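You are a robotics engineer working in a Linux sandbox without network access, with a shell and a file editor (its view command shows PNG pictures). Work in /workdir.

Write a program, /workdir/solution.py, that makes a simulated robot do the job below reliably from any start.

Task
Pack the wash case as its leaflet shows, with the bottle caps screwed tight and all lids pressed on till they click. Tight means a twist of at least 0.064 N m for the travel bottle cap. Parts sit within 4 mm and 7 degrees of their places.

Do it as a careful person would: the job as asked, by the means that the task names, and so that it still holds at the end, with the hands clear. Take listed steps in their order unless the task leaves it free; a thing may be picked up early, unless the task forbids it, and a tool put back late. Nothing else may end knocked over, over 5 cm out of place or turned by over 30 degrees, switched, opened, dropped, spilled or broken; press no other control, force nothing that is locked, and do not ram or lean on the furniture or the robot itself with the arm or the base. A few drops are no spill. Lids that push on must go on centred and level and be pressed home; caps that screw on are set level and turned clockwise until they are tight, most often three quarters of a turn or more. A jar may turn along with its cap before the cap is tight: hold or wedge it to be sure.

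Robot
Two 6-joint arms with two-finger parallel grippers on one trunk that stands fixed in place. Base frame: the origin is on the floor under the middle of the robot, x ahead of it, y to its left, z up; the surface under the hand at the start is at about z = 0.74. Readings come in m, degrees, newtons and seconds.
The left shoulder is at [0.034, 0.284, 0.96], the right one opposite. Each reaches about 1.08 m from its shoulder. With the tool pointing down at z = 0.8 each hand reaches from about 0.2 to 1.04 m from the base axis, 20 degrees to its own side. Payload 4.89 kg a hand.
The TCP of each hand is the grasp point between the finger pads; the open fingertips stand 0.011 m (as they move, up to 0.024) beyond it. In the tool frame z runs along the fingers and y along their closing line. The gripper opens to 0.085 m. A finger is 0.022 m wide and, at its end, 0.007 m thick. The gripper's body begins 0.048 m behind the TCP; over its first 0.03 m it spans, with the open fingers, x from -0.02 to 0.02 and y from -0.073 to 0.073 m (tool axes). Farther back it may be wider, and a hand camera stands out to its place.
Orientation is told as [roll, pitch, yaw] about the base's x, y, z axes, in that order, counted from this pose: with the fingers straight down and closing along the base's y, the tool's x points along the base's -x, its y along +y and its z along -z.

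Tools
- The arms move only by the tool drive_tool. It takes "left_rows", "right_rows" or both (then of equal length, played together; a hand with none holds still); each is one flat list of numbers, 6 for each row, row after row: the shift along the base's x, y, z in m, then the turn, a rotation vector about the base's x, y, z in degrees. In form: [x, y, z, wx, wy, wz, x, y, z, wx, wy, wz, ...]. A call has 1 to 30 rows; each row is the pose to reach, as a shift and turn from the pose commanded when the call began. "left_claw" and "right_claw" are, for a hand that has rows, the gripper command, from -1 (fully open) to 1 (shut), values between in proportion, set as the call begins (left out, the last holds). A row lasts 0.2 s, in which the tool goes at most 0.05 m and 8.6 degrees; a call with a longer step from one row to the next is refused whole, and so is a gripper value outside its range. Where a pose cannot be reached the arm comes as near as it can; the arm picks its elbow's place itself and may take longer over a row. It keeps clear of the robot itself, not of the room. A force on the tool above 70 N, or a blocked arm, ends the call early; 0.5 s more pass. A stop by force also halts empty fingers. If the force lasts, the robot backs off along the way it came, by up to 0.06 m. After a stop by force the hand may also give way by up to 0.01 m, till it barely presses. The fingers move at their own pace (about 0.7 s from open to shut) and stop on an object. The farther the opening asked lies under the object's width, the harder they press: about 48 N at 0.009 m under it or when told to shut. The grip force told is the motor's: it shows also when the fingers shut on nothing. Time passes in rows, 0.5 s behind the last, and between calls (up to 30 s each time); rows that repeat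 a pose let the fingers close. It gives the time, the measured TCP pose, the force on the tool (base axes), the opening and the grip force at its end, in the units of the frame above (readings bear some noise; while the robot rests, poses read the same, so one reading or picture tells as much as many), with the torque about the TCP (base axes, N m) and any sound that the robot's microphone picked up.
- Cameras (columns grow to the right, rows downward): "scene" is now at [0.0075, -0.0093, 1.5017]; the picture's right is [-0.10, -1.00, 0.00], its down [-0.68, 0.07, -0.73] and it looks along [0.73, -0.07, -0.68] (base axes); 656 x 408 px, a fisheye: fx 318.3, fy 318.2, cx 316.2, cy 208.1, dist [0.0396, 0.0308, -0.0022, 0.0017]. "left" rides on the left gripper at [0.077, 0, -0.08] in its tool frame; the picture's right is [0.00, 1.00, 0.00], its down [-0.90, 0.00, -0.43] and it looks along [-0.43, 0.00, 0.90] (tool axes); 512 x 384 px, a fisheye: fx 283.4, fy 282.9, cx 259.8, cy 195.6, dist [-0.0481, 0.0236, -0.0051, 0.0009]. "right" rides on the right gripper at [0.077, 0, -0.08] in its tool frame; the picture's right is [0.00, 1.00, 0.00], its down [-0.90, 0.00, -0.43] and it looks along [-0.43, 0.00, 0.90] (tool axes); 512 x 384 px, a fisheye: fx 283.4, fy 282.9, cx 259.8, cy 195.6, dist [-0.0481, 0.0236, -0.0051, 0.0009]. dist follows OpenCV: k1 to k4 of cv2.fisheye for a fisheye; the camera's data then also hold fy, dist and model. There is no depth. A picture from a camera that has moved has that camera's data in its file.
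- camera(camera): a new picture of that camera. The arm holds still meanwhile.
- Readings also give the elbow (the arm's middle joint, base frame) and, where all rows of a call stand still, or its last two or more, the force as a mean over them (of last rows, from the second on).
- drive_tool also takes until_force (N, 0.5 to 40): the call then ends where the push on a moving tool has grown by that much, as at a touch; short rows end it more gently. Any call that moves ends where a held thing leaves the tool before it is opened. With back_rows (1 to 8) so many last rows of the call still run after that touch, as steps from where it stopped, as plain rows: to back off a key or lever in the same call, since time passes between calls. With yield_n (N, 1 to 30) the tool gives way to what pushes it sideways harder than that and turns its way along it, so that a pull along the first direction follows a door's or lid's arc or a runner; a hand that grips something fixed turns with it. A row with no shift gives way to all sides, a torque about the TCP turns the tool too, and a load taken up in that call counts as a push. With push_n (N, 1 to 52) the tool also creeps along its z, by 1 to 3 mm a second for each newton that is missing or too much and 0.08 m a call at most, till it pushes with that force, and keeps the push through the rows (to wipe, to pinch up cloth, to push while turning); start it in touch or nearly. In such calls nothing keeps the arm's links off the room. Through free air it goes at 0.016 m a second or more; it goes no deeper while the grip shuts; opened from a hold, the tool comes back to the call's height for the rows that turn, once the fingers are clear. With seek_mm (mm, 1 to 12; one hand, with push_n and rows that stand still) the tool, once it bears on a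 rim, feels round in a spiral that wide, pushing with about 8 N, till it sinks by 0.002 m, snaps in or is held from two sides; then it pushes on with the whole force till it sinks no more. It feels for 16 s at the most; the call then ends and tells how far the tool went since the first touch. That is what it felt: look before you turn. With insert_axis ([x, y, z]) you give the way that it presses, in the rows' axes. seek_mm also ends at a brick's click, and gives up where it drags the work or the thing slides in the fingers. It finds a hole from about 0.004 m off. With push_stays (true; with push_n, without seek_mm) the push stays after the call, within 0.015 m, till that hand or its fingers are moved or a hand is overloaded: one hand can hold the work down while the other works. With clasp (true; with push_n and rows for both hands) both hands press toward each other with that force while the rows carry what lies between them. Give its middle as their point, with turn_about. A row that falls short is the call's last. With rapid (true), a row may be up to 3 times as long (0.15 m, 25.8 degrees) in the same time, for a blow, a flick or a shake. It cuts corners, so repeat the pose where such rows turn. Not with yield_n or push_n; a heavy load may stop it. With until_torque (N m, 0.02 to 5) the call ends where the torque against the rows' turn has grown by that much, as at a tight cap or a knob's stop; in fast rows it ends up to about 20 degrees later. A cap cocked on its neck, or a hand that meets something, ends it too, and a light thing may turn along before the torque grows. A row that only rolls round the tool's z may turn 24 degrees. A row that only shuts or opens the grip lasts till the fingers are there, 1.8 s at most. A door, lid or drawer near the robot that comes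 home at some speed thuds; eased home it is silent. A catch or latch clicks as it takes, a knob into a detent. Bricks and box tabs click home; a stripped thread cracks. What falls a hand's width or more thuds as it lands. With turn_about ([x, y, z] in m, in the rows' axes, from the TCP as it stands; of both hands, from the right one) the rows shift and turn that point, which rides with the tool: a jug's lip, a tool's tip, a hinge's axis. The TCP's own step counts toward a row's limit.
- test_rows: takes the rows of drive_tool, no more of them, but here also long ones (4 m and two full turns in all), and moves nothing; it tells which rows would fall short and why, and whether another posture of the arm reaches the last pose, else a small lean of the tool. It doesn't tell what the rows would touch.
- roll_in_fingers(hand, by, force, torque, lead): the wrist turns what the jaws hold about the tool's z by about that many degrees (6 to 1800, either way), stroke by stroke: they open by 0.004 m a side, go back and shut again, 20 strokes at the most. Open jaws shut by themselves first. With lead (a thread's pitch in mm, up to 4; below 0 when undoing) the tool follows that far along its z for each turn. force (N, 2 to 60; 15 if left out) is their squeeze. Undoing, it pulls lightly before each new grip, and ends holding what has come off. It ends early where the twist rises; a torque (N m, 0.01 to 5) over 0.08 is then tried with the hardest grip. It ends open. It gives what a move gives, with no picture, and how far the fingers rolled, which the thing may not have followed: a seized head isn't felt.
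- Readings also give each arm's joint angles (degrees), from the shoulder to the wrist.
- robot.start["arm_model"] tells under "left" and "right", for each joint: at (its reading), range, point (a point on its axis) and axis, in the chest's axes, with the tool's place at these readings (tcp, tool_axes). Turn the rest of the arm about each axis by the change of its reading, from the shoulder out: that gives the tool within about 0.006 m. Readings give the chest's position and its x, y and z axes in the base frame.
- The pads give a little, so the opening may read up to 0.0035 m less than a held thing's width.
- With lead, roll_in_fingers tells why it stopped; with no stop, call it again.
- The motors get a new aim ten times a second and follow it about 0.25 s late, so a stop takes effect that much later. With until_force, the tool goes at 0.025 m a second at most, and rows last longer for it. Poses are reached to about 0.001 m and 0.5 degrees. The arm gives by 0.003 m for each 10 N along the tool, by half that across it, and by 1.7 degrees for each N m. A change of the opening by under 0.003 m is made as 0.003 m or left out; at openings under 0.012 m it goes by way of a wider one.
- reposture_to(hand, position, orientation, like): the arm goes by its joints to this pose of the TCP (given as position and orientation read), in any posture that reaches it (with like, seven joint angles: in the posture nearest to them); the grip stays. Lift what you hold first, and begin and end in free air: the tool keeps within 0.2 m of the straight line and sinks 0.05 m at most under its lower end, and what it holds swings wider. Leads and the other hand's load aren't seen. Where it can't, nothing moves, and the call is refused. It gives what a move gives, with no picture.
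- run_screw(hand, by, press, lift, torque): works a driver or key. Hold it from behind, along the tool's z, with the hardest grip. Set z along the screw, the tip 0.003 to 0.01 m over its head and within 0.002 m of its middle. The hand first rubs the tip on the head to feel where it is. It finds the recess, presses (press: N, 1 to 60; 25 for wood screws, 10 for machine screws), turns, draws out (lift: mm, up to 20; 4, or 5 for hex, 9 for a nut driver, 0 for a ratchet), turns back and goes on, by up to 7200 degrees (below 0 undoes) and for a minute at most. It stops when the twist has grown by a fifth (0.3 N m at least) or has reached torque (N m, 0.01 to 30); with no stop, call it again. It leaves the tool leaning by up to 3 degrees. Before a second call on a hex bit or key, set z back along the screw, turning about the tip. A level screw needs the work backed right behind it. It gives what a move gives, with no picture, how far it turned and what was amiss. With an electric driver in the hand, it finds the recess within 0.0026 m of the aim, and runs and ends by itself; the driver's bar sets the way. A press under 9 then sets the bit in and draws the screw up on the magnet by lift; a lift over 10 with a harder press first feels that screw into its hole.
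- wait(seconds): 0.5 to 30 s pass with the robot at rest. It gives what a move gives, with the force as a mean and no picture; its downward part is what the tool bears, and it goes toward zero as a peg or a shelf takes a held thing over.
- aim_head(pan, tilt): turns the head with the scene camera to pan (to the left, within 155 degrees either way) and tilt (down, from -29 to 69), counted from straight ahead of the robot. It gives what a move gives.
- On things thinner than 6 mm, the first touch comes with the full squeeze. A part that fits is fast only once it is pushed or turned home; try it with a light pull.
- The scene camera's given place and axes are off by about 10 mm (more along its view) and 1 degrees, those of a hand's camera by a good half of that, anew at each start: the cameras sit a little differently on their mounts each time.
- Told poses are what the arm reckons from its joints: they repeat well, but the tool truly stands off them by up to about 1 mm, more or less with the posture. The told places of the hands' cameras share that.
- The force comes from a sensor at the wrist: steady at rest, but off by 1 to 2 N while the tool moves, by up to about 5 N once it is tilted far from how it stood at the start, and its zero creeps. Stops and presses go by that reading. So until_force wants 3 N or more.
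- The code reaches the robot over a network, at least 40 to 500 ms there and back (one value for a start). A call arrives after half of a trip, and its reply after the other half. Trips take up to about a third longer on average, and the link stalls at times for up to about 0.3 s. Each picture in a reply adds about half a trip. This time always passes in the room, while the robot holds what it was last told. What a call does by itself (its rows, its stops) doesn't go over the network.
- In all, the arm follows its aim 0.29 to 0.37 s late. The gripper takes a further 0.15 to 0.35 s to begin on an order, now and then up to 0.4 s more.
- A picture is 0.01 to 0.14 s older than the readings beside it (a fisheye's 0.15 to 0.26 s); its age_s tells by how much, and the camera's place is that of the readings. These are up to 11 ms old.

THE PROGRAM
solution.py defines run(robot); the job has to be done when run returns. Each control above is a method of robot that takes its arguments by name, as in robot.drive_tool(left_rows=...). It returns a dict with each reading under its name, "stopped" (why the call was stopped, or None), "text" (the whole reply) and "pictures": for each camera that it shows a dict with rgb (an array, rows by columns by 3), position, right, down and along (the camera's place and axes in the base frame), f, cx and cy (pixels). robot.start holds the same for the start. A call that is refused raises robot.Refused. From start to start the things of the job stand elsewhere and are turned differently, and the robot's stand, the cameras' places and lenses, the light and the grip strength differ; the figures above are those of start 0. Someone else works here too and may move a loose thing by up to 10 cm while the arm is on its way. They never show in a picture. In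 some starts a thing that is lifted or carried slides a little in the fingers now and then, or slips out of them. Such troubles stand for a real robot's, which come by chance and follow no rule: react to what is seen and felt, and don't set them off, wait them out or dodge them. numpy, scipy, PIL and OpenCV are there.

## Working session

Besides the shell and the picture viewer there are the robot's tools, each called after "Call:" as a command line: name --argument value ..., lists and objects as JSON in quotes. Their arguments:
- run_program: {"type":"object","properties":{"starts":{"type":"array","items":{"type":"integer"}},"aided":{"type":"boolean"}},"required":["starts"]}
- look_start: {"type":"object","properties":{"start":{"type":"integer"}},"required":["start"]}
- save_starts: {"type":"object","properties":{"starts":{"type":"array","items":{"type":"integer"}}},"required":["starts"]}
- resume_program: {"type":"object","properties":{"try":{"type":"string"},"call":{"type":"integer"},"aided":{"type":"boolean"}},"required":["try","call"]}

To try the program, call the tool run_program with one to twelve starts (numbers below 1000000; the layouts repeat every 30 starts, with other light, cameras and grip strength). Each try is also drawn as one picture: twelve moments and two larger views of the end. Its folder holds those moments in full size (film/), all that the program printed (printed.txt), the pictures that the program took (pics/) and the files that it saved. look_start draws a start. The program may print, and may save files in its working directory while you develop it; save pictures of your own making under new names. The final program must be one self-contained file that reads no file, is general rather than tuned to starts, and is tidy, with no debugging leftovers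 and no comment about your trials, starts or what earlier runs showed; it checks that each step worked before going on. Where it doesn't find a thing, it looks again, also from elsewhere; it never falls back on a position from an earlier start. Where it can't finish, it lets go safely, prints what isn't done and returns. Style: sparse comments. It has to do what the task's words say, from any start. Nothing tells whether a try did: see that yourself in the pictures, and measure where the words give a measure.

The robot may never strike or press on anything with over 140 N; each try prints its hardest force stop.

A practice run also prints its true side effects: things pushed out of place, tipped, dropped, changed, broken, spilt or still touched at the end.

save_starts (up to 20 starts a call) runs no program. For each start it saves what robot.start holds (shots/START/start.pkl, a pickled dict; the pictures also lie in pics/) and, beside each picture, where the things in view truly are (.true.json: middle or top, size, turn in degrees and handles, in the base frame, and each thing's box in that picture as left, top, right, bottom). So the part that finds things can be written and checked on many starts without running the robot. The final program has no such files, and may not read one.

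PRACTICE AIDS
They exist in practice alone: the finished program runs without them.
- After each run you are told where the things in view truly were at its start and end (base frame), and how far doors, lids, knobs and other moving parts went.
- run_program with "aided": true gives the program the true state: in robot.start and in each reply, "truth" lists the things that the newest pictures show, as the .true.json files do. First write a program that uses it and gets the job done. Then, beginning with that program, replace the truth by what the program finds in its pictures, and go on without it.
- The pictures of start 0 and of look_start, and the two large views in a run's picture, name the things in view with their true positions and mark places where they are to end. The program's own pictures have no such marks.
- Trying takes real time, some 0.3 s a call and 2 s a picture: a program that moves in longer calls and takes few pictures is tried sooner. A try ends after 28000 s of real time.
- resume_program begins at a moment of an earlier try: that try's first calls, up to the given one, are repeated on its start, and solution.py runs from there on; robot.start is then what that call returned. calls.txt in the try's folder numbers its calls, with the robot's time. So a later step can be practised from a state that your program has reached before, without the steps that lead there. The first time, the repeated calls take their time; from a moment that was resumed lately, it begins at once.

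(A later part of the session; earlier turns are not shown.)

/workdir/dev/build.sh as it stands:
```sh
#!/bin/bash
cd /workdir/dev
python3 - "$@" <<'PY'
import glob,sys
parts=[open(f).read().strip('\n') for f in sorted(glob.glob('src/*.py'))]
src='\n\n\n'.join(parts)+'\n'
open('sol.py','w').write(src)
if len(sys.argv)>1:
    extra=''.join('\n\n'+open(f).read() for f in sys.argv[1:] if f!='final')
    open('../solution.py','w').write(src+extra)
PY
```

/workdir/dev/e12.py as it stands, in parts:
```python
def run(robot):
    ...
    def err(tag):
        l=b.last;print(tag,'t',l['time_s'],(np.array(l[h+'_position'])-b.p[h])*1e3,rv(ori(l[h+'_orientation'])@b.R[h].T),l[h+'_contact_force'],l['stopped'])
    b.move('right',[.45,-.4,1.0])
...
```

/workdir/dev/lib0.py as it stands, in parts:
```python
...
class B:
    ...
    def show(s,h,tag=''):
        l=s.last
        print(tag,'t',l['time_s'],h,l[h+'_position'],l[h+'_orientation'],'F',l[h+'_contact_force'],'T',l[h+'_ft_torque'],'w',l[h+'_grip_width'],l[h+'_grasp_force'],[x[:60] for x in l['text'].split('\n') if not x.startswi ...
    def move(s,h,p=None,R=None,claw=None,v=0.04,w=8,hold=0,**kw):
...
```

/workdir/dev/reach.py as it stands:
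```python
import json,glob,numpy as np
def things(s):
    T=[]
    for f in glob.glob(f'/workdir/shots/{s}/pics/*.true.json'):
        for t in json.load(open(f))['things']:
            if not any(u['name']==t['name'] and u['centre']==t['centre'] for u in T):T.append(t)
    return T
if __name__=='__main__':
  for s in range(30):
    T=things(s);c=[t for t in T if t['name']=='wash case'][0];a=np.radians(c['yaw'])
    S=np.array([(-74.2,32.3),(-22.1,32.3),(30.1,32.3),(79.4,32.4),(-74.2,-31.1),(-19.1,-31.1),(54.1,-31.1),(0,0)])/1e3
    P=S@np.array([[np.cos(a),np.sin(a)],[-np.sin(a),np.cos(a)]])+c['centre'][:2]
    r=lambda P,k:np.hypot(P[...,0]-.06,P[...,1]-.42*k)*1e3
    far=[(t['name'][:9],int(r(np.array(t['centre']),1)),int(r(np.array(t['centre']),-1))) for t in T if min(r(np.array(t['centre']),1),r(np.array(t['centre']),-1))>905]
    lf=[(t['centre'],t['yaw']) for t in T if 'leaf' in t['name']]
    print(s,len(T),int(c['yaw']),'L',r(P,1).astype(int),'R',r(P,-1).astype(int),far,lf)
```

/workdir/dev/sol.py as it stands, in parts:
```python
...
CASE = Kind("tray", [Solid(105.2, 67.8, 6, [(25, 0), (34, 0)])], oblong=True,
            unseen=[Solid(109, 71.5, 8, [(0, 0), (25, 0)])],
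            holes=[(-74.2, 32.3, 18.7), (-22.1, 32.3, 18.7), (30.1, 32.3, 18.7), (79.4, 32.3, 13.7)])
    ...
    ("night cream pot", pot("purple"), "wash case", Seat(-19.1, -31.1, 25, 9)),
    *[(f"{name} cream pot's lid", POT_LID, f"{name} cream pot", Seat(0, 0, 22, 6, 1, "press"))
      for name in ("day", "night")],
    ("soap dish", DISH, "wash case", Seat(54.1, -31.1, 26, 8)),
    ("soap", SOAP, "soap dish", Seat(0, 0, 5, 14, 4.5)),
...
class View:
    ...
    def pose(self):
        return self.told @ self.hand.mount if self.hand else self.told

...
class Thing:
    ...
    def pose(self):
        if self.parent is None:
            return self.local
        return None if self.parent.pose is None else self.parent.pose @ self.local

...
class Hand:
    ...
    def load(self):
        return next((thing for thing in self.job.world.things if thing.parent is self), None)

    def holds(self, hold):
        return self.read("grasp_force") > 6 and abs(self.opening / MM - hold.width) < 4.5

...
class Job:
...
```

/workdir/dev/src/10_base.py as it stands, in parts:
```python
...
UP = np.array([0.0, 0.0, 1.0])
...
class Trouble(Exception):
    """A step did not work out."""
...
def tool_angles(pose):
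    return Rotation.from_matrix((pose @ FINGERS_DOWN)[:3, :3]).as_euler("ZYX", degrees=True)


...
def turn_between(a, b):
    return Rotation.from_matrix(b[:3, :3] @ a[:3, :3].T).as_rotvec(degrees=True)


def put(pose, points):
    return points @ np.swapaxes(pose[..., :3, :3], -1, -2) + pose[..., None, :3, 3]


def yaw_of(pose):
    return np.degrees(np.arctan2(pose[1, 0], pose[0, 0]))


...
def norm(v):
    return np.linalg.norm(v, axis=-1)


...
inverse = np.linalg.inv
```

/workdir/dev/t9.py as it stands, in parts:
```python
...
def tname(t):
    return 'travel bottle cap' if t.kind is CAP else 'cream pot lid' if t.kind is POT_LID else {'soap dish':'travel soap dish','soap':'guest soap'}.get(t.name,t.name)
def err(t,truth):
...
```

```bash
cd /workdir; cat dev/src/55_plan.py; sed -n 1,200p dev/src/60_job.py
```

```text
# ---------------------------------------------------------------- choosing hands and grips

TILTS = sorted(range(-48, 49, 6), key=abs)
YAWS = np.array([upright(yaw=yaw) for yaw in range(0, 360, 10)])


@dataclass
class Plan:
    """Which hand takes a part, and how: the tool's pose in the part's frame."""
    hand: Hand
    hold: Hold
    grasp: np.ndarray
    cost: float


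def wide(hold):
    return min(hold.width + 14, 85) * MM


def ajar(hold):
    return min(hold.width + 4.5, 85) * MM


def turns(kind):
    return YAWS[::18] if kind.oblong else YAWS


def work_cost(hand, poses, opening, load=None, ignore=None):
    """The cost of coming down to each tool pose from above, and of leaving it again."""
    world = hand.job.world
    cost = world.crowding(hand, poses, opening, ignore=ignore)
    fine = np.isfinite(cost)
    high = hand.raised(poses[fine], opening, load)
    cost[fine] += world.crowding(hand, high, opening, ignore=ignore)
    cost[fine] += world.crowding(hand, lifted(poses[fine], 0.015), opening, ignore=ignore) / 2
    camera_low = np.maximum(-poses[:, 2, 0], 0)
    across_body = np.maximum(-hand.side * poses[:, 1, 3] - 0.1, 0)
    return cost + (camera_low / 0.25) ** 2 + (across_body / 0.2) ** 2


def best_placing(hand, part, hold, local, goals):
    """The cheapest of the goal poses for a part that sits at `local` in the hand, and its cost."""
    load = put(local, part.kind.points[::2])
    cost = work_cost(hand, goals @ inverse(local), ajar(hold), load, part)
    return goals[cost.argmin()], cost.min()


def plan_transfer(hands, part, goals):
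    best = Plan(None, None, None, np.inf)
    for tilt in TILTS:
        for hand in hands:
            for hold in part.kind.holds:
                cost = (tilt / 14) ** 2 + hold.cost + 0.7 * hand.parked
                if cost >= best.cost:
                    continue
                grasps = np.array([grasp(hold, yaw_of(turn), tilt) for turn in turns(part.kind)])
                loads = put(inverse(grasps), part.kind.points[::2])
                for group in ([0], [1]) if part.kind.oblong else (slice(None),):
                    picking = work_cost(hand, part.pose @ grasps[group], wide(hold), loads[group][0])
                    chosen = grasps[group][picking.argmin()]
                    if cost + picking.min() < best.cost:
                        total = cost + picking.min() + best_placing(hand, part, hold, inverse(chosen), goals)[1]
                        if total < best.cost:
                            best = Plan(hand, hold, chosen, total)
    return best if best.hand else None


def plan_stroke(hands, cap):
    """A hand, its tilt, and the tool yaws from and to which it can turn the cap in one go."""
    hold = CAP.holds[0]
    best, least = None, np.inf
    for tilt in TILTS[:9]:
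        for hand in hands:
            poses = cap.pose @ YAWS[::-1] @ grasp(hold, 0, tilt)
            cost = hand.job.world.crowding(hand, poses, ajar(hold) + 4 * MM, ignore=cap)
            wrists = posture(hand.side, poses).wrist
            for first in np.flatnonzero(work_cost(hand, poses, wide(hold), ignore=cap) < 12):
                order = np.roll(np.arange(len(poses)), -first)
                going = (cost[order[1:]] < 6) & (np.abs(np.diff(wrists[order])) < 40)
                steps = np.argmin(np.r_[going, False])
                total = (tilt / 10) ** 2 + 120 / max(steps, 1) + 0.7 * hand.parked + cost[order[:steps + 1]].mean()
                if steps >= 4 and total < least:
                    best, least = (hand, inverse(cap.pose) @ poses[first], 10 * steps), total
        if least < 6:
            break
    return best


def plan_press(hands, lid):
    """A hand, and its pose with the edge of the shut fingertips on the middle of the lid."""
    best, least = None, np.inf
    for tilt in TILTS:
        for hand in hands:
            cost = (tilt / 10) ** 2 + 1.5 * hand.parked
            if cost < least:
                edge = frame((11 * MM * np.sign(tilt), 0, -tip_reach(0)))
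                poses = YAWS @ tool_pose((0, 0, lid.kind.height), 0, tilt) @ edge
                cost += work_cost(hand, lid.pose @ poses, 0.0, ignore=lid)
                if cost.min() < least:
                    best, least = (hand, poses[cost.argmin()]), cost.min()
    return best
# ---------------------------------------------------------------- the job

# How far a held part is expected to be off: as it was gripped, and after it slid in the fingers.
GRIPPED = np.array([1.0, 1.0, 0.3, 0.3, 0.3, 0.4])
SLID = np.array([5, 5, 5, 6, 6, 3])


class Job:
    def __init__(self, robot):
        self.robot, self.reading = robot, robot.start
        self.sounds = ""
        things = {"wash case": Thing("wash case", CASE)}
        for name, kind, host, seat in PACKING:
            things[name] = Thing(name, kind, things[host], seat)
        self.case, *self.parts = things.values()
        self.world = World(list(things.values()))
        self.hands = [Hand(self, "right"), Hand(self, "left")]

    def note(self, reading):
        self.reading = reading
        self.sounds += "".join(line for line in reading["text"].splitlines() if "heard" in line)

    def use(self, hand):
        for other in self.hands:
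            if other is not hand:
                other.park()

    # ------------------------------------------------------------ looking

    def view_of(self, hand, target, distance, turn=0.0):
        """A picture of the target, in a list that is empty if the hand cannot get there."""
        pose = hand.viewpoint(target, distance, turn)
        if pose is None:
            return []
        self.use(hand)
        hand.travel(pose)
        return [hand.picture()]

    def survey(self):
        world, pictures = self.world, self.robot.start["pictures"]
        first = [View(pictures["scene"])] + [View(pictures[hand.name], hand) for hand in self.hands]
        for pan in (0, -45, 45, None):
            world.table = find_table(first)
            if world.table is not None:
                break
            if pan is None:
                raise Trouble("the table is not in sight")
            self.note(self.robot.aim_head(pan=pan, tilt=40))
            first.append(View(self.robot.camera(camera="scene")["pictures"]["scene"]))
        world.leaflet = find_leaflet(first, world.table)
        views = []
        for hand in self.hands:
            views += self.calibrate(hand, first)
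            world.table = find_table(views + first[:len(views) < 8], world.table)
        world.leaflet = find_leaflet(views, world.table)
        world.search(views)

    def calibrate(self, hand, first):
        """Finds how the hand's camera sits on its mount, from pictures of the case; gives them."""
        world, case = self.world, self.case
        spots = [(-0.1, 0.3), (0.08, 0.3)] if hand.side > 0 else [(0.03, -0.2), (-0.1, -0.33)]
        for attempt in range(4):
            hand.mount, hand.calibrated = np.eye(4), False
            far = [view for x, y in spots for view in self.view_of(hand, (world.table @ upright(x, y))[:3, 3], 0.33)]
            guesses = world.candidates(CASE, far if attempt else first + far, 1) or [world.table]
            near = self.view_of(hand, guesses[0][:3, 3] + CASE.height * UP, 0.31)
            guesses = [guess @ turn for guess in world.candidates(CASE, near, 1) for turn in turns(CASE)] if near else []
            fits = [world.measure(case, near, np.array([15, 15, 6, 1, 1, 6]), guess, reach=10) for guess in guesses]
            if not any(found.sure for found in fits):
                continue
            pose = max(fits, key=lambda found: found.matched).pose
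            pose = upright(*pose[:2, 3], TABLE, yaw_of(pose))
            for turn in (-100, 0, 100):
                near += self.view_of(hand, pose[:3, 3] + CASE.height * UP, 0.21, turn)
            for views, reach in ((near, 24), (near + far, 8)):
                masks = [world.fingers(view) for view in views]
                pose = fit(CASE, pose, views, masks, ROUGHLY, reach=reach, calibrate=True).pose
                hand.calibrated = True
            checks = [world.measure(case, [view], 0 * ROUGHLY, pose, reach=2) for view in near]
            if len(near) >= 3 and all(check.sure for check in checks):
                return far + near
        raise Trouble(f"the {hand.name} camera does not find the wash case")

    def find(self, *wanted):
        """Looks round for things that are missing: the wanted ones, and those not looked for yet."""
        world = self.world
        lacking = [thing for thing in world.missing() if thing in wanted or not thing.sought]
        spots = [(thing.last_seen, 0.3, 0) for thing in lacking if thing.last_seen is not None]
        spots += [((world.table @ upright(x, y))[:3, 3], distance, turn) for distance, turn in ((0.3, 0), (0.25, 110))
                  for x, y in ((-0.14, 0.33), (0.1, 0.35), (-0.14, 0), (-0.14, -0.33), (0.1, -0.33))]
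        for target, distance, turn in spots:
            if all(thing.local is not None for thing in lacking):
                break
            hand = max(self.hands, key=lambda hand: 9 * bool(hand.load) + hand.side * target[1] - 0.15 * hand.parked)
            for view in self.view_of(hand, target, distance, turn):
                world.observe(view)
        for thing in lacking:
            thing.sought = True
        for thing in wanted:
            if thing.pose is None:
                raise Trouble(f"the {thing.name} is not to be found")

    def look(self, hand, *wanted):
        """Takes a picture and updates what it shows; a wanted thing must not have moved far."""
        before = [thing.pose for thing in wanted]
        view = hand.picture()
        if hand.load:
            self.check_load(hand, view)
        self.world.observe(view)
        for thing, pose in zip(wanted, before):
            if thing.pose is None or norm(put(thing.pose, thing.kind.points) - put(pose, thing.kind.points)).max() > 0.012:
                raise Moved(f"the {thing.name} has moved")
        return view

    def check_load(self, hand, view):
        """Makes sure that the part is still held, and measures how it sits in the fingers."""
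        part = hand.load
        if not hand.holds(part.hold):
            part.lose()
            raise Trouble(f"the {part.name} slipped out of the fingers")
        steady = self.world.measure(part, [view], GRIPPED, reach=4)
        slid = self.world.measure(part, [view], SLID, reach=18)
        found = slid if slid.share > steady.share + 0.1 else steady
        if found.share > 0.4:
            part.set(found.pose, hand)

    # ------------------------------------------------------------ carrying

    def homes(self, part):
        return lifted(part.home @ turns(part.kind), (part.seat.loose + 1) * MM)

    def free_spots(self, part, around):
        """Poses on the table, near a point, at which the part stands clear of everything."""
        world = self.world
        grid = plan_grid(world.table, TABLE_SIZE, 0.025, TABLE).reshape(-1, 3)
        grid = grid[world.on_table(grid, 0.7 * part.kind.radius + 0.02)]
        gap = world.room_gap(grid)
        for thing in world.standing():
            if thing is not part:
                gap = np.minimum(gap, thing.kind.distance(put(inverse(thing.pose), grid + 0.01 * UP)))
        grid = grid[np.argsort(norm(grid - around) + 9 * np.maximum(part.kind.radius + 0.025 - gap, 0))[:6]]
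        return np.array([upright(*spot) @ turn for spot in grid for turn in YAWS[::3]])

    def pick(self, part, plan):
        hand, hold = plan.hand, plan.hold
        self.use(hand)
        hand.travel(hand.raised(part.pose @ plan.grasp, wide(hold)), wide(hold))
        self.look(hand, part)
        low = part.pose @ plan.grasp
        if np.isinf(work_cost(hand, low[None], wide(hold))[0]):
            raise Moved(f"something stands in the way of the {part.name}")
        hand.go(hand.raised(low, wide(hold)))
        if not hand.go(low, 0.005, rest=2, until_force=7):
            raise Trouble(f"the fingers met something beside the {part.name}")
        hand.grip((hold.width - part.kind.squeeze) * MM, free=False)
        if not hand.holds(hold):
            hand.grip(wide(hold))
            part.lose()
            raise Trouble(f"the fingers missed the {part.name}")
        part.hold = hold
        part.set(part.pose, hand)
        part.local[1, 3] -= put(part.local, np.array([[0, 0, (hold.tips + 5) * MM]]))[0, 1]
        hand.rise(rest=2)
        self.look(hand)

    def release(self, hand, parent):
        part = hand.load
        part.set(part.pose, parent)
        hand.aim = hand.pose if self.reading["stopped"] else hand.aim
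        hand.grip(ajar(part.hold), free=False)

    def set_down(self, hand, goals):
        """Puts the held part on the table, at the best of the goals."""
        part = hand.load
        goal, cost = best_placing(hand, part, part.hold, part.local, goals)
        if np.isinf(cost):
            raise Trouble(f"there is no place to put down the {part.name}")
        hand.travel(hand.raised(goal @ inverse(part.local), hand.opening, hand.load_points()))
        self.look(hand)
        low = goal @ inverse(part.local)
        if hand.go(lifted(low, 0.008), 0.005, until_force=5):
            hand.go(lifted(low, -0.006), 0.0015, free=False, until_force=5)
        self.release(hand, None)
        part.set(goal)
        hand.rise(rest=2)
        self.look(hand)

    def place(self, hand):
        """Sets the held part into its place; where it lands on a rim, lifts it and tries beside."""
        part = hand.load
        seat, guess = part.seat, Centring(part)
        self.find(self.case)
        goal, cost = best_placing(hand, part, part.hold, part.local, self.homes(part))
        if np.isinf(cost):
            self.set_down(hand, self.free_spots(part, part.middle))
            raise Trouble(f"the {part.name} cannot be put in as it is held")
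        turn = upright(yaw=yaw_of(inverse(part.home) @ goal))

        def tool_at(height):
            return lifted(guess.apply(part.home @ turn) @ inverse(part.local), height * MM)
```

```bash
cd /workdir; sed -n 200,401p dev/src/60_job.py; cat dev/t11.py dev/fake.py dev/data.py dev/viz.py
```

```text
            return lifted(guess.apply(part.home @ turn) @ inverse(part.local), height * MM)

        hand.travel(shifted(hand.raised(tool_at(0), hand.opening, hand.load_points()), peek(tool_at(0))))
        self.look(hand, self.case)
        if np.isinf(work_cost(hand, tool_at(seat.loose + 1)[None], ajar(part.hold), ignore=part)[0]):
            raise Moved(f"something stands in the way of the {part.name}")
        hand.go(hand.raised(tool_at(0), hand.opening, hand.load_points()))
        for _ in range(12):
            if not hand.go(tool_at(seat.rim + 24), 0.012, rest=2):
                raise Trouble(f"the {part.name} met something above its place")
            self.refine(part.host, self.look(hand, self.case))
            hand.go(tool_at(seat.rim + 4), 0.005, rest=2, until_force=6)
            hand.go(tool_at(seat.rim + 2.5), rest=1)
            free = hand.wrench
            hand.go(tool_at(seat.rim - 3.5), 0.0015, rest=3, free=False)
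            felt = hand.wrench - free
            if felt[2] < 3.5 or seat.rim - 3.5 < seat.loose + 2:
                hand.go(tool_at(seat.loose - 3.5), 0.0015, rest=1, free=False, until_force=5)
                if part.pose[2, 3] < part.home[2, 3] + (seat.loose + min(2.2, seat.rim)) * MM:
                    self.release(hand, part.host)
                    part.local = inverse(part.host.pose) @ lifted(part.home @ turn, bool(seat.fasten) * seat.loose * MM)
                    return
            guess.blocked(felt, part.home[2, 3] + seat.rim * MM - hand.pose[2, 3], part.pose[:3, 3] - hand.pose[:3, 3])
            hand.go(lifted(hand.aim, 0.01), 0.005)
        raise Trouble(f"the {part.name} does not go in")

    def refine(self, thing, view):
        """Measures a packed part more closely; tells how well it matched."""
        if thing.parent is None:
            return None
        found = self.world.measure(thing, [view], SEATED, reach=4)
        if found.sure:
            thing.set(found.pose, thing.parent)
        return found

    def bring(self, part):
        hand = next((hand for hand in self.hands if hand.load is part), None)
        if hand is None:
            self.find(self.case, part)
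            plan = plan_transfer(self.hands, part, self.homes(part))
            if plan is None:
                self.stage(part)
            self.pick(part, plan)
            hand = plan.hand
        self.place(hand)
        hand.rise(rest=2)
        found = self.refine(part, self.look(hand))
        if found.absent:
            part.lose()
            raise Trouble(f"the {part.name} is not in its place")

    def stage(self, part):
        """Moves a part that no grip can take straight to its place to where both hands reach it well."""
        spots = self.free_spots(part, (self.world.table @ upright(-0.2, -0.1 if part.middle[1] < 0 else 0.15))[:3, 3])
        plan = plan_transfer(self.hands, part, spots)
        if plan is None:
            raise Trouble(f"the {part.name} cannot be gripped where it is")
        self.pick(part, plan)
        self.set_down(plan.hand, spots)
        raise Moved(f"the {part.name} is to be gripped anew")

    # ------------------------------------------------------------ fastening

    def screw(self, cap):
        """Turns the cap stroke by stroke, pressing down so that the bottle is wedged, till it is tight."""
        plan = plan_stroke(self.hands, cap)
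        if plan is None:
            raise Trouble(f"no hand can turn the {cap.name}")
        hand, grip, span = plan
        hold, pressing = CAP.holds[0], {"push_n": 19, "insert_axis": [0, 0, -1], "free": False}
        clear = ajar(hold) + 4 * MM
        self.use(hand)
        hand.travel(hand.raised(cap.pose @ grip, wide(hold)), wide(hold))
        self.refine(cap, self.look(hand, self.case))

        def tool_at(angle):
            return cap.pose @ upright(yaw=-angle) @ grip

        if not hand.go(tool_at(0), 0.005, rest=2, until_force=7):
            raise Trouble(f"the fingers met something beside the {cap.name}")
        turned = 0
        while turned < 1100:
            free = hand.wrench[5]
            hand.grip(0.0, free=False)
            if not hand.holds(hold):
                hand.grip(wide(hold))
                cap.lose()
                raise Trouble(f"the fingers missed the {cap.name}")
            hand.drive([hand.aim] * 4, **pressing)
            top, twists, angle = hand.pose[2, 3], [0.0], 0
            while angle < span and min(twists[-2:]) < 0.1:
                angles = np.linspace(angle, min(angle + 48, span), 7)[1:]
                rows = [tool_at(a) for a in angles]
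                went = hand.drive(rows + rows[-1:] * 2, until_torque=0.2, **pressing)
                twists.append(hand.wrench[5] - free if went else 0.2)
                angle = angles[-1]
            turned += angle
            sunk = top - hand.pose[2, 3]
            hand.grip(clear)
            cap.set(lifted(cap.pose, -sunk), cap.parent)
            if min(twists[-2:]) >= 0.1:
                if cap.pose[2, 3] > cap.home[2, 3] + 2.2 * MM:
                    raise Trouble(f"the {cap.name} binds before it is down")
                cap.set(cap.home, cap.parent)
                return
            hand.drive([tool_at(a) for a in np.linspace(angle, 0, int(angle / 8) + 2)] + [tool_at(0)] * 2)
        raise Trouble(f"the {cap.name} does not get tight")

    def press(self, lid):
        """Presses the lid's middle with the shut fingers, harder each time, till it clicks."""
        plan = plan_press(self.hands, lid)
        if plan is None:
            raise Trouble(f"no hand can press the {lid.name}")
        hand, touch = plan
        self.use(hand)
        hand.travel(hand.raised(lid.pose @ touch, 0.0), 0.0)
        self.look(hand, self.case)
        if hand.go(lifted(lid.pose @ touch, 0.006), 0.005, until_force=6):
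            hand.go(lifted(lid.pose @ touch, -0.006), 0.0015, free=False, until_force=5)
        for force in (20, 32, 43, 52, 52):
            if "snap" not in self.sounds:
                hand.drive([hand.aim] * 6, free=False, push_n=force, insert_axis=[0, 0, -1])
        height = hand.pose[2, 3] - (lid.pose @ touch)[2, 3]
        hand.go(lifted(hand.aim, 0.035), 0.01)
        if "snap" not in self.sounds or height > 2.5 * MM:
            raise Trouble(f"the {lid.name} does not click home")
        lid.set(lifted(lid.pose, lid.home[2, 3] - lid.pose[2, 3]), lid.host)

    # ------------------------------------------------------------ the whole

    def pack(self, part):
        for attempts_left in reversed(range(8)):
            try:
                if part.parent is not part.host:
                    self.sounds = ""
                    self.bring(part)
                if part.seat.fasten:
                    self.find(self.case)
                    (self.screw if part.seat.fasten == "screw" else self.press)(part)
                part.done = True
                return
            except Trouble as trouble:
                print(f"{trouble}; {'trying again' if attempts_left else 'giving up'}")
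                if not attempts_left:
                    raise

    def finish(self):
        """Puts down whatever is still held, and takes the hands out of the way."""
        for hand in sorted(self.hands, key=lambda hand: hand.parked):
            try:
                if hand.load:
                    self.set_down(hand, self.free_spots(hand.load, hand.load.middle))
                hand.park()
            except (Trouble, self.robot.Refused) as trouble:
                print(trouble)


def peek(tool):
    """A level shift that lets the camera of a tilted hand see past the part that it holds."""
    return -0.08 * max(tool[2, 0], 0) * unit(tool[:3, 0] * (1, 1, 0))


class Centring:
    """Where a part's place is likeliest to be, against where it was seen, given the tries that met a rim."""

    def __init__(self, part):
        steps = np.arange(-3, 3.1, 0.25)
        grid = np.meshgrid(steps, steps, steps[::2] if part.kind.oblong else [0.0])
        self.offsets = np.stack(grid, -1).reshape(-1, 3)
        self.belief = (1 + (norm(self.offsets * (1, 1, 1.5)) / 0.8) ** 2) ** -2.0
        self.radius, self.covers = part.kind.radius, bool(part.seat.fasten)

    @property
    def best(self):
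        return self.offsets[self.belief.argmax()]

    def apply(self, pose):
        x, y, round_ = self.best * MM
        return shifted(pose @ upright(yaw=np.degrees(round_ / self.radius)), (x, y, 0))

    def blocked(self, wrench, rim_height, foot):
        force, torque = wrench[:3], wrench[3:]
        away = self.offsets - self.best
        self.belief *= 1 - 0.92 * np.exp(-(norm(away) / 0.75) ** 4)
        if force[2] > 3:
            contact = (np.array([-torque[1], torque[0]]) + rim_height * force[:2]) / force[2] - foot[:2]
            towards = contact / max(norm(contact), 0.012) * (1 if self.covers else -1)
            self.belief *= 1 + 0.75 * unit(away[:, :2]) @ towards


def run(robot):
    job = Job(robot)
    try:
        job.survey()
        for part in job.parts:
            job.pack(part)
    except (Trouble, robot.Refused) as trouble:
        print(f"Stopped: {trouble}.")
    if job.world.leaflet is not None:
        job.finish()
    left = [part.name for part in job.parts if not part.done]
    print("Not done: " + ", ".join(left) + "." if left else "The wash case is packed and shut.")
# planner on all layouts from the truth
from t9 import *
from fake import Fake
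from reach import things
tables=pickle.load(open('tables.pkl','rb'))
def setup(n):
    job=Job(Fake(n));w=job.world;P=job.robot.start['pictures'];V=[View(p) for p in P.values()]
    w.table=shifted(find_table(V),(.012,0,0));w.leaflet=find_leaflet(V,w.table)
    T=list(things(n))
    for t in w.things:
        u=[u for u in T if u['name']==tname(t)][0];T.remove(u);t.set(upright(*u['centre'][:2],TABLE,u['yaw']))
    return job
if __name__=='__main__':
  for n in map(int,sys.argv[1:]):
    job=setup(n);s='';t0=time.time()
    for part in job.parts:
        p=plan_transfer(job.hands,part,job.homes(part))
        if p is None:s+=f' {part.name}:NONE'
        else:
            s+=f" {p.hand.name[0]}{tool_angles(p.grasp)[1]:.0f}({p.cost:.0f})"
            for h in job.hands:h.parked=h is not p.hand
        part.set(lifted(part.home,part.seat.loose*MM*bool(part.seat.fasten)),part.host)
        if part.seat.fasten=='screw':
            q=plan_stroke(job.hands,part);s+='[NONE]' if q is None else f"[{q[0].name[0]}{tool_angles(q[1])[1]:.0f}:{q[2]}]"
        if part.seat.fasten=='press':
            q=plan_press(job.hands,part);s+='[NONE]' if q is None else f"[{q[0].name[0]}{tool_angles(q[1])[1]:.0f}]"
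        part.set(part.home,part.host)
    print(n,s.replace('-0(','0(').replace('-0:','0:').replace('-0]','0]'),round(time.time()-t0))
from viz import *
class Fake:
    class Refused(Exception):pass
    def __init__(s,n):
        s.start=pickle.load(open(f'/workdir/shots/{n}/start.pkl','rb'));s.r=dict(s.start,stopped=None,text='');s.calls=0
    def drive_tool(s,**k):
        s.r=dict(s.r);s.calls+=1
        for h in('left','right'):
            if h+'_rows' in k:
                R=np.reshape(k[h+'_rows'],(-1,6));assert len(R)<=30
                p=tool_pose(s.r[h+'_position'],*s.r[h+'_orientation'][::-1]);q=p
                for r in R:
                    n=frame(p[:3,3]+r[:3],r[3:])@shifted(p,-p[:3,3]);assert norm(n[:3,3]-q[:3,3])<=.05 and norm(turn_between(q,n))<=8.6,(norm(n[:3,3]-q[:3,3]),norm(turn_between(q,n)));q=n
                s.r[h+'_position']=q[:3,3];s.r[h+'_orientation']=tool_angles(q)[::-1];s.r['time_s']+=.2*len(R)+.5
                if h+'_claw' in k:s.r[h+'_grip_width']=(1-k[h+'_claw'])/2*.085
        return s.r
    def camera(s,camera):return s.start
from viz import *
import glob
class H:
    def __init__(s,name):s.name=name;s.side=1 if name=='left' else -1;s.mount=np.eye(4);s.calibrated=False
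def load(n):
    f=sorted(glob.glob(f'/workdir/runs/*_start{n}/survey.pkl'))[-1]
    d=pickle.load(open(f,'rb'));hands={k:H(k) for k in('left','right')};views=[]
    truth={}
    for v in d['views']:
        h=hands[v['hand']];h.pose=v['tool'];h.opening=v['opening']
        w=View(v['pic'],h);w.tag=v['tag'];views.append(w)
        for t in v['truth']:truth[(t['name'],tuple(t['centre']))]=t
    return d,hands,views,list(truth.values())
def draw(img,view,kind,pose,col=(0,255,0),s=2):
    p,_=outline(view,kind,pose,200)
    for x,y in view.project(p):cv2.circle(img,(int(round((x+.5)*s-.5)),int(round((y+.5)*s-.5))),0,col,-1)
def big(v,s=2):return cv2.resize(bgr(v),None,fx=s,fy=s,interpolation=cv2.INTER_CUBIC)
def edges(v,kind,p,mask,s=5,size=330,floor=0,gain=1.4,reach=3):
    c=v.project(put(p,kind.seen[0].middle[None]*.5+UP*kind.height*.35)[0]);M=np.array([[s,0,size/2-s*c[0]],[0,s,size/2-s*c[1]]])
    im=cv2.warpAffine(np.uint8(np.clip(bgr(v)*gain*(1-.3*mask[...,None]),0,255)),M,(size,size),flags=cv2.INTER_CUBIC)
    q,dd=outline(v,kind,p,90);ok=q[:,2]>floor;q,nn,e=trace(v,v.where(kind.colour),mask,q[ok],dd[ok],reach)
    if len(q):
      for a,b in zip(v.project(q),e):
        cv2.circle(im,tuple(int(round(x)) for x in (a-c)*s+size/2),1,(0,255,0) if np.isfinite(b[0]) else (255,0,0),-1)
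        if np.isfinite(b[0]):cv2.circle(im,tuple(int(round(x)) for x in (b-c)*s+size/2),1,(0,0,255),-1)
    return im
import sys;sys.path.insert(0,'/workdir/dev')
from sol import *
from mont import mont
import pickle
PAL=np.array([(90,70,40),(255,130,190),(0,220,0),(255,255,0),(255,130,0),(255,190,120),(150,0,255),(0,200,200),(255,0,0),(255,220,160),(255,255,255),(130,170,255),(0,0,200),(0,0,0)],np.uint8)
def lab(v):return PAL[v.labels][...,::-1].copy()
def bgr(v):return np.uint8(v.rgb[...,::-1]).copy()
np.set_printoptions(precision=3,suppress=True,linewidth=200)
```

View /workdir/start0/pics/000_scene.png

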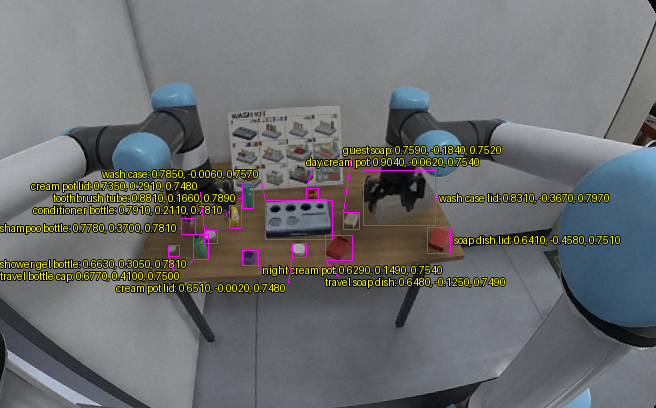

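```bash
cd /workdir; cat > dev/x_debug.py <<'EOF'
# ================= debug wrappers (not part of the final program)
import os, pickle, time, traceback, copy, json
np.set_printoptions(precision=2, suppress=True, linewidth=220)
CFG = json.load(open('/workdir/dev/cfg.json')) if os.path.exists('/workdir/dev/cfg.json') else {}
LOG = open('log.txt', 'w')
class G: job = None; calls = 0; truth = {}; pics = 0; last_truth = None
def log(*a):
    t = G.job.reading['time_s'] if G.job else 0
    print(f'[{G.calls:4d} {t:6.1f}]', *a, file=LOG, flush=True)
_print = print
def print(*a, **k):
    if 'file' in k: return _print(*a, **k)
    _print(f'[{G.calls}]', *a); log('PRINT', *a)
class Spy:
    def __init__(s, r): s.r = r; s.start = r.start; s.Refused = r.Refused
    def __getattr__(s, name):
        f = getattr(s.r, name)
        def call(**k):
            try: out = f(**k)
            except s.Refused as e:
                G.calls += 1; log('REFUSED', name, e); raise
            G.calls += 1
            if name == 'camera':
                G.last_pic = out['pictures'][k['camera']]; G.last_truth = out.get('truth')
            elif name == 'drive_tool':
                h = 'left' if 'left_rows' in k else 'right'
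                R = np.reshape(k[h + '_rows'], (-1, 6))
                o = {a: b for a, b in k.items() if 'rows' not in a and a != 'insert_axis'}
                heard = [l for l in out['text'].splitlines() if 'heard' in l or 'short' in l or 'slid' in l or 'left the' in l]
                log(f"  {h[0]} n{len(R)} d{R[-1][:3]*1e3} w{R[-1][3:]}", ' '.join(f'{a[-6:]}={b:.3g}' for a, b in o.items()),
                    '-> p', np.round(np.array(out[h + '_position']) * 1e3, 1), 'o', np.array(out[h + '_orientation']), 'F', np.array(out[h + '_contact_force']),
                    'T', np.round(out[h + '_ft_torque'], 3).tolist(), f"g{out[h+'_grip_width']*1e3:.1f}/{out[h+'_grasp_force']:.0f}", out['stopped'] or '', *heard)
            return out
        return call
def tname(t):
    n = t.name
    if n.endswith("cap"): return 'travel bottle cap'
    if n.endswith("pot's lid"): return 'cream pot lid'
    return {'soap': 'guest soap', 'soap dish': 'travel soap dish'}.get(n, n)
def terr(t):
    if t.pose is None or not G.last_truth: return None
    c = put(t.pose, UP[None] * t.kind.height / 2)[0]
    T = [u for u in G.last_truth if u['name'] == tname(t) and 'centre' in u]
    if not T: return None
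    u = min(T, key=lambda u: norm(np.array(u['centre']) - c))
    e = (c - u['centre']) * 1e3
    if norm(e) > 60 and t.kind.colour == 'white': return None
    return np.r_[e, (yaw_of(t.pose) - u.get('yaw', 0) + 90) % 180 - 90] if t.kind.oblong else e
def state(job):
    idx = lambda p: None if p is None else ('hand', job.hands.index(p)) if isinstance(p, Hand) else ('thing', job.world.things.index(p))
    return dict(things=[dict({k: v for k, v in vars(t).items() if k not in ('kind', 'host', 'seat', 'parent', 'hold')}, parent=idx(t.parent),
                             hold=None if t.hold is None else t.kind.holds.index(t.hold)) for t in job.world.things],
                hands=[{k: v for k, v in vars(h).items() if k != 'job'} for h in job.hands],
                world={k: v for k, v in vars(job.world).items() if k != 'things'}, sounds=job.sounds,
                reading={k: v for k, v in job.reading.items() if k not in ('pictures', 'arm_model')})
def restore(job, s):
    s = copy.deepcopy(s)
    for t, d in zip(job.world.things, s['things']):
        p = d.pop('parent'); h = d.pop('hold'); vars(t).update(d)
        t.parent = None if p is None else (job.hands if p[0] == 'hand' else job.world.things)[p[1]]
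        t.hold = None if h is None else t.kind.holds[h]
    for h, d in zip(job.hands, s['hands']): vars(h).update(d)
    vars(job.world).update(s['world']); job.sounds = s['sounds']; job.reading = s['reading']
def wrap_method(cls, name, before=None, after=None):
    f = getattr(cls, name)
    def g(self, *a, **k):
        if before: before(self, *a, **k)
        r = f(self, *a, **k)
        if after: after(self, r, *a, **k)
        return r
    setattr(cls, name, g)
def keep_picture(hand, view):
    pic = dict(G.last_pic); pic['rgb'] = np.asarray(pic['rgb'], np.uint8)
    os.makedirs('v', exist_ok=True)
    pickle.dump(dict(pic=pic, hand=hand.name, state=state(hand.job), truth=G.last_truth), open(f'v/{G.calls:04d}.pkl', 'wb'))
    log('picture', hand.name)
wrap_method(Hand, 'picture', after=keep_picture)
def after_observe(w, r, view):
    s = []
    for t in w.things:
        e = terr(t)
        if t.local is None: s.append(f'{t.name}:LOST')
        elif e is not None and (norm(e[:3]) > 2.5 or isinstance(t.parent, Hand) or t.kind is CASE): s.append(f'{t.name}:{e}')
    log('   errs', ' '.join(s))
wrap_method(World, 'observe', after=after_observe)
def after_measure(w, r, thing, views, give, guess=None, **k):
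    if guess is None and (thing.parent is not None or not r.sure or thing.kind is CASE):
        d = inverse(thing.pose) @ r.pose
        if r.shown: log(f'   fit {thing.name} give{give[0]} {r.matched}/{r.shown}={r.share:.2f} move', (r.pose[:3, 3] - thing.pose[:3, 3]) * 1e3, turn_between(thing.pose, r.pose))
wrap_method(World, 'measure', after=after_measure)
for _n in ('pick', 'place', 'screw', 'press', 'set_down', 'stage', 'find', 'calibrate', 'finish', 'unscrew', 'take_off'):
    if hasattr(Job, _n):
        def _b(self, *a, _n=_n, **k):
            log('==', _n, *[getattr(x, 'name', '') or (f'{x.hand.name} {x.hold} angles {tool_angles(x.grasp)} cost {x.cost:.1f}' if isinstance(x, Plan) else '') for x in a])
        wrap_method(Job, _n, before=_b)
def before_pack(job, part):
    log('######## pack', part.name, 'cpu', round(time.process_time()))
    pickle.dump(state(job), open(f'state{G.calls}.pkl', 'wb'))
    if CFG.get('until') == part.name: raise Trouble('debug stop')
wrap_method(Job, 'pack', before=before_pack)
_init = Job.__init__
def init(self, robot):
    _init(self, robot); G.job = self
Job.__init__ = init
if CFG.get('resume'):
    def survey(job):
        restore(job, pickle.load(open(CFG['resume'], 'rb')))
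        G.calls = int(CFG['resume'].split('state')[-1][:-4])
    Job.survey = survey
    _pack = Job.pack
    Job.pack = lambda job, part: None if part.done else _pack(job, part)
_run = run
def run(robot):
    try: _run(Spy(robot))
    except Exception:
        log(traceback.format_exc()); raise
    _print('time', G.job.reading['time_s'], 'calls', G.calls, 'cpu', round(time.process_time()))
EOF
echo '{}' > dev/cfg.json; dev/build.sh x_debug.py; cd dev; python3 t11.py 1 2 3 4 5 6 7 8 9 10 11 12 13 15 > /tmp/a.txt 2>&1 & python3 t11.py 16 17 18 19 20 21 22 23 24 25 26 27 28 29 > /tmp/b.txt 2>&1; wait; cat /tmp/a.txt /tmp/b.txt
```

```text
1  l42(9) l6(0) l24(3) l0(0)[l0:320] l18(2)[l0:320] l6(0)[r0:330] l12(1) l0(0) l0(0) l0(0)[l0] l0(0)[l0] l12(5) l0(1) r6(5)[r0] r0(0)[r0] 3
2  l18(3) l0(0) l0(0) l6(0)[l0:330] l18(2)[l0:320] l0(0)[l0:320] l0(0) l0(0) l18(2) l0(0)[l0] l0(0)[l0] l18(7) l0(1) r-6(6)[r0] r6(1)[r0] 2
3  l0(0) l0(0) l12(1) l12(1)[l0:330] l0(0)[l0:330] l6(1)[r0:320] l18(3) l0(0) l0(0) l0(0)[l0] l18(2)[l0] l12(5) r0(2) r6(5)[r0] r6(1)[r0] 3
4  l0(0) l18(2) l0(0) l18(2)[l0:330] l24(3)[l0:320] l6(0)[l0:330] l6(0) l0(0) l0(0) l0(0)[l0] l6(0)[l0] l6(5) r0(2) r6(5)[r0] r0(0)[r0] 3
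5  r18(2) l24(4) l6(0) l6(0)[l0:320] l6(0)[l0:320] l0(0)[l0:320] l0(0) l0(0) l18(3) l0(0)[l0] l0(0)[l0] l12(5) r0(2) r6(5)[r0] wash case lid:NONE[r6] 3
6  r18(2) l24(4) l6(0) l0(0)[l0:330] l0(0)[l0:320] l6(0)[l0:320] l12(1) l0(0) l0(0) l0(0)[l0] l18(2)[l0] l6(5) l0(1) r6(5)[r0] r0(0)[r0] 3
7  l18(2) l0(0) l6(0) l0(0)[l0:330] l-6(1)[l0:320] l6(0)[r0:330] r6(1) l18(3) l0(0) l0(0)[l0] l6(0)[l0] l0(5) r0(2) r6(5)[r0] r0(0)[r0] 3
8  l12(1) l36(8) l18(2) l6(0)[r0:320] l0(0)[l0:320] l0(0)[l0:320] l0(0) l6(1) l12(1) l6(0)[l6] l0(0)[l0] l18(5) l0(1) r6(5)[r0] r0(1)[r0] 3
9  l12(1) l6(0) l30(5) l12(1)[l-12:140] l0(0)[l0:320] l0(0)[l0:320] l36(7) l24(3) l0(0) l6(0)[l0] l0(0)[l0] l12(5) r0(2) r6(5)[r0] r-6(1)[r0] 3
10  l18(2) l6(0) l18(2) l12(1)[l-18:110] l6(0)[l0:320] l0(0)[l0:320] l0(0) l12(1) l0(0) l12(1)[l12] l18(2)[l0] l12(5) r12(2) r18(5)[r12] r24(4)[l0] 4
11  l0(0) l0(0) l12(1) l24(3)[l0:320] l6(0)[l0:320] l6(0)[l0:320] l0(0) l24(3) l30(5) l0(0)[l0] l0(0)[l0] l12(5) r0(2) r6(5)[r0] r0(0)[r0] 3
12  l0(0) l6(1) l0(0) r6(1)[l0:320] r0(0)[r0:330] l30(6)[l0:330] l12(1) l6(1) l0(0) l6(0)[l0] l0(0)[l0] l6(5) l0(1) r6(5)[r0] r12(1)[r0] 3
13  l12(1) l0(0) l12(1) r6(1)[r0:320] r24(5)[r0:320] l36(10)[r0:330] r0(1) l0(1) l0(0) l0(0)[l0] l12(1)[l0] l12(5) l0(1) r6(5)[r0] r0(0)[r0] 3
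15  l12(1) l12(2) l30(5) l6(0)[l-12:150] l12(1)[r-6:140] r6(1)[r0:330] l24(5) l12(1) l0(0) l0(0)[l0] l0(0)[l0] l-6(5) r0(2) r6(5)[r0] r18(2)[r0] 4
16  l6(0) l0(0) l0(0) r12(2)[l0:330] l18(3)[l0:330] l18(2)[l0:320] l6(1) l12(1) l0(0) l0(0)[l0] l0(0)[l0] r6(6) r0(1) r6(5)[r0] r0(0)[r0] 3
17  l24(3) l24(4) l12(1) l30(7)[r0:320] r0(1)[r0:330] l24(4)[r0:330] l6(0) day cream pot:NONE r-6(2) r24(3)[r6] r6(1)[r-6] r-12(7) r-12(4) r18(8)[r-12] r18(2)[r6] 4
18  l12(1) l0(0) l0(0) l18(2)[l0:330] l0(0)[l0:320] l0(0)[l0:330] l12(1) l0(0) l6(1) l0(0)[l0] l12(1)[l0] l6(5) r0(2) r6(5)[r0] r0(0)[r0] 3
19  l12(1) l6(0) l24(3) l6(0)[l0:320] l24(3)[l0:330] l0(0)[l0:330] l0(0) l24(3) l0(0) l0(0)[l0] l0(0)[l0] l12(5) r0(2) r6(5)[r0] r0(0)[r0] 3
20  l18(2) shower gel bottle:NONE l6(0) l18(2)[r0:330] l6(0)[r0:330] l0(0)[l0:330] l0(0) l30(5) l6(1) l12(1)[l12] l0(0)[l0] l12(5) l0(1) r6(5)[r0] r0(1)[r0] 3
21  l0(0) l0(0) l6(0) l0(0)[l0:330] l0(0)[l0:330] l0(0)[l0:320] l12(1) l18(2) l0(0) l12(1)[l0] l0(0)[l0] l6(5) r0(2) r6(5)[r0] r0(0)[r0] 3
22  r0(0) l6(1) l12(1) l12(1)[l0:320] l18(2)[r0:330] r6(2)[r0:330] r18(3) r0(0) r0(0) r0(0)[r0] r0(0)[r0] r6(5) r0(1) r6(5)[r0] r6(1)[r0] 3
23  l0(0) r0(1) l18(2) l0(0)[l0:320] l0(0)[l0:320] l6(0)[r0:330] r6(1) l30(7) l0(0) l0(0)[l0] l12(1)[l0] l12(5) r0(2) r6(5)[r0] r0(0)[r0] 3
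24  r6(0) r0(0) r0(0) r24(3)[r0:330] r0(0)[r0:320] r24(4)[r0:330] r0(0) r0(0) r0(0) r0(0)[r0] r0(0)[r0] r12(5) r0(1) r18(6)[r0] r0(0)[r0] 2
25  r6(0) l6(1) l6(0) l0(0)[l0:330] l0(0)[l0:330] l6(0)[l0:320] l0(0) l0(0) l0(0) l6(0)[l0] l6(0)[l0] l6(5) r0(2) r6(5)[r0] r0(0)[r0] 3
26  l0(0) l18(2) l6(1) l18(2)[l0:330] l0(0)[l0:320] l6(0)[r0:330] l30(5) l0(0) l0(0) l0(0)[l0] l0(0)[l0] l0(5) r0(2) r6(5)[r0] r12(1)[r0] 3
27  l0(0) l0(0) l18(5) l0(0)[l0:330] l0(0)[l0:320] l18(2)[l0:330] l0(0) l12(2) l6(1) r0(1)[r0] l6(1)[l6] l0(5) l0(2) r12(6)[r-6] r0(0)[r0] 3
28  l0(0) l0(0) l6(0) l0(0)[l0:330] l6(0)[l0:330] l30(5)[l0:330] l18(2) l30(5) l6(1) l0(0)[l0] l0(0)[l0] r12(6) r0(1) r6(5)[r0] r0(0)[r0] 3
29  l0(0) l0(0) l0(0) l12(1)[l0:320] l0(0)[l0:320] l0(0)[l0:330] l0(0) l6(1) l0(0) l0(0)[l0] l12(1)[l0] l12(5) l0(1) r6(5)[r0] r-12(3)[l0] 3
```

Call:
run_program --starts '[0]' --aided true

```text
start 0: the program ran to its end; ended at 1005 s after 398 calls; force stops 0; side effects: none; picture: runs/017_start0/film.png
truly, at the start (base frame, m): wash case middle [0.785, -0.006, 0.757], turned -90.0 degrees; shampoo bottle middle [0.778, 0.37, 0.781], turned 18.0 degrees; shower gel bottle middle [0.663, 0.305, 0.781], turned 177.0 degrees; conditioner bottle middle [0.791, 0.211, 0.781], turned -25.0 degrees; day cream pot middle [0.904, -0.062, 0.754], turned 149.0 degrees; night cream pot middle [0.629, 0.149, 0.754], turned 4.0 degrees; toothbrush tube middle [0.881, 0.166, 0.789], turned 10.0 degrees; travel soap dish middle [0.648, -0.125, 0.749], turned -36.0 degrees; guest soap middle [0.759, -0.184, 0.752], turned -28.0 degrees; travel bottle cap middle [0.87, 0.24, 0.75], turned 54.0 degrees; travel bottle cap middle [0.677, 0.41, 0.75], turned -146.0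 degrees; travel bottle cap middle [0.966, 0.27, 0.75], turned -97.0 degrees; cream pot lid middle [0.651, -0.002, 0.748], turned 0.0 degrees; cream pot lid middle [0.735, 0.291, 0.748], turned -94.0 degrees; soap dish lid middle [0.641, -0.458, 0.751], turned 145.0 degrees; wash case lid middle [0.831, -0.367, 0.797], turned 104.0 degrees
truly, at the end (base frame, m): wash case middle [0.784, 0.001, 0.757], turned -95.0 degrees; shampoo bottle middle [0.822, 0.072, 0.789], turned -16.0 degrees; shower gel bottle middle [0.818, 0.02, 0.789], turned 82.0 degrees; conditioner bottle middle [0.813, -0.032, 0.789], turned 49.0 degrees; day cream pot middle [0.904, -0.062, 0.754], turned 149.0 degrees; night cream pot middle [0.629, 0.149, 0.754], turned 4.0 degrees; toothbrush tube middle [0.881, 0.166, 0.789], turned 10.0 degrees; travel soap dish middle [0.648, -0.125, 0.749], turned -36.0 degrees; guest soap middle [0.759, -0.184, 0.752], turned -28.0 degrees; travel bottle cap middle [0.87, 0.24, 0.75], turned 54.0 degrees; travel bottle cap middle [0.822, 0.072, 0.828], turned -78.0 degrees; travel bottle cap middle [0.966, 0.27, 0.75], turned -97.0 degrees; cream pot lid middle [0.651, -0.002, 0.748], turned 0.0 degrees; cream pot lid middle [0.735, 0.291, 0.748], turned -94.0 degrees; soap dish lid middle [0.641, -0.458, 0.751], turned 145.0 degrees; wash case lid middle [0.831, -0.367, 0.797], turned 104.0 degrees
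[155] the shampoo bottle's cap does not get tight; trying again
[207] the shampoo bottle's cap does not get tight; trying again
[259] the shampoo bottle's cap does not get tight; trying again
[301] the fingers missed the shampoo bottle's cap; trying again
[325] the shampoo bottle's cap is not to be found; trying again
[349] the shampoo bottle's cap is not to be found; trying again
[373] the shampoo bottle's cap is not to be found; trying again
[397] the shampoo bottle's cap is not to be found; giving up
[397] Stopped: the shampoo bottle's cap is not to be found.
[398] Not done: shampoo bottle's cap, shower gel bottle's cap, conditioner bottle's cap, toothbrush tube, day cream pot, night cream pot, day cream pot's lid, night cream pot's lid, soap dish, soap, soap dish lid, wash case lid.
time 1005.0 calls 398 cpu 17
```

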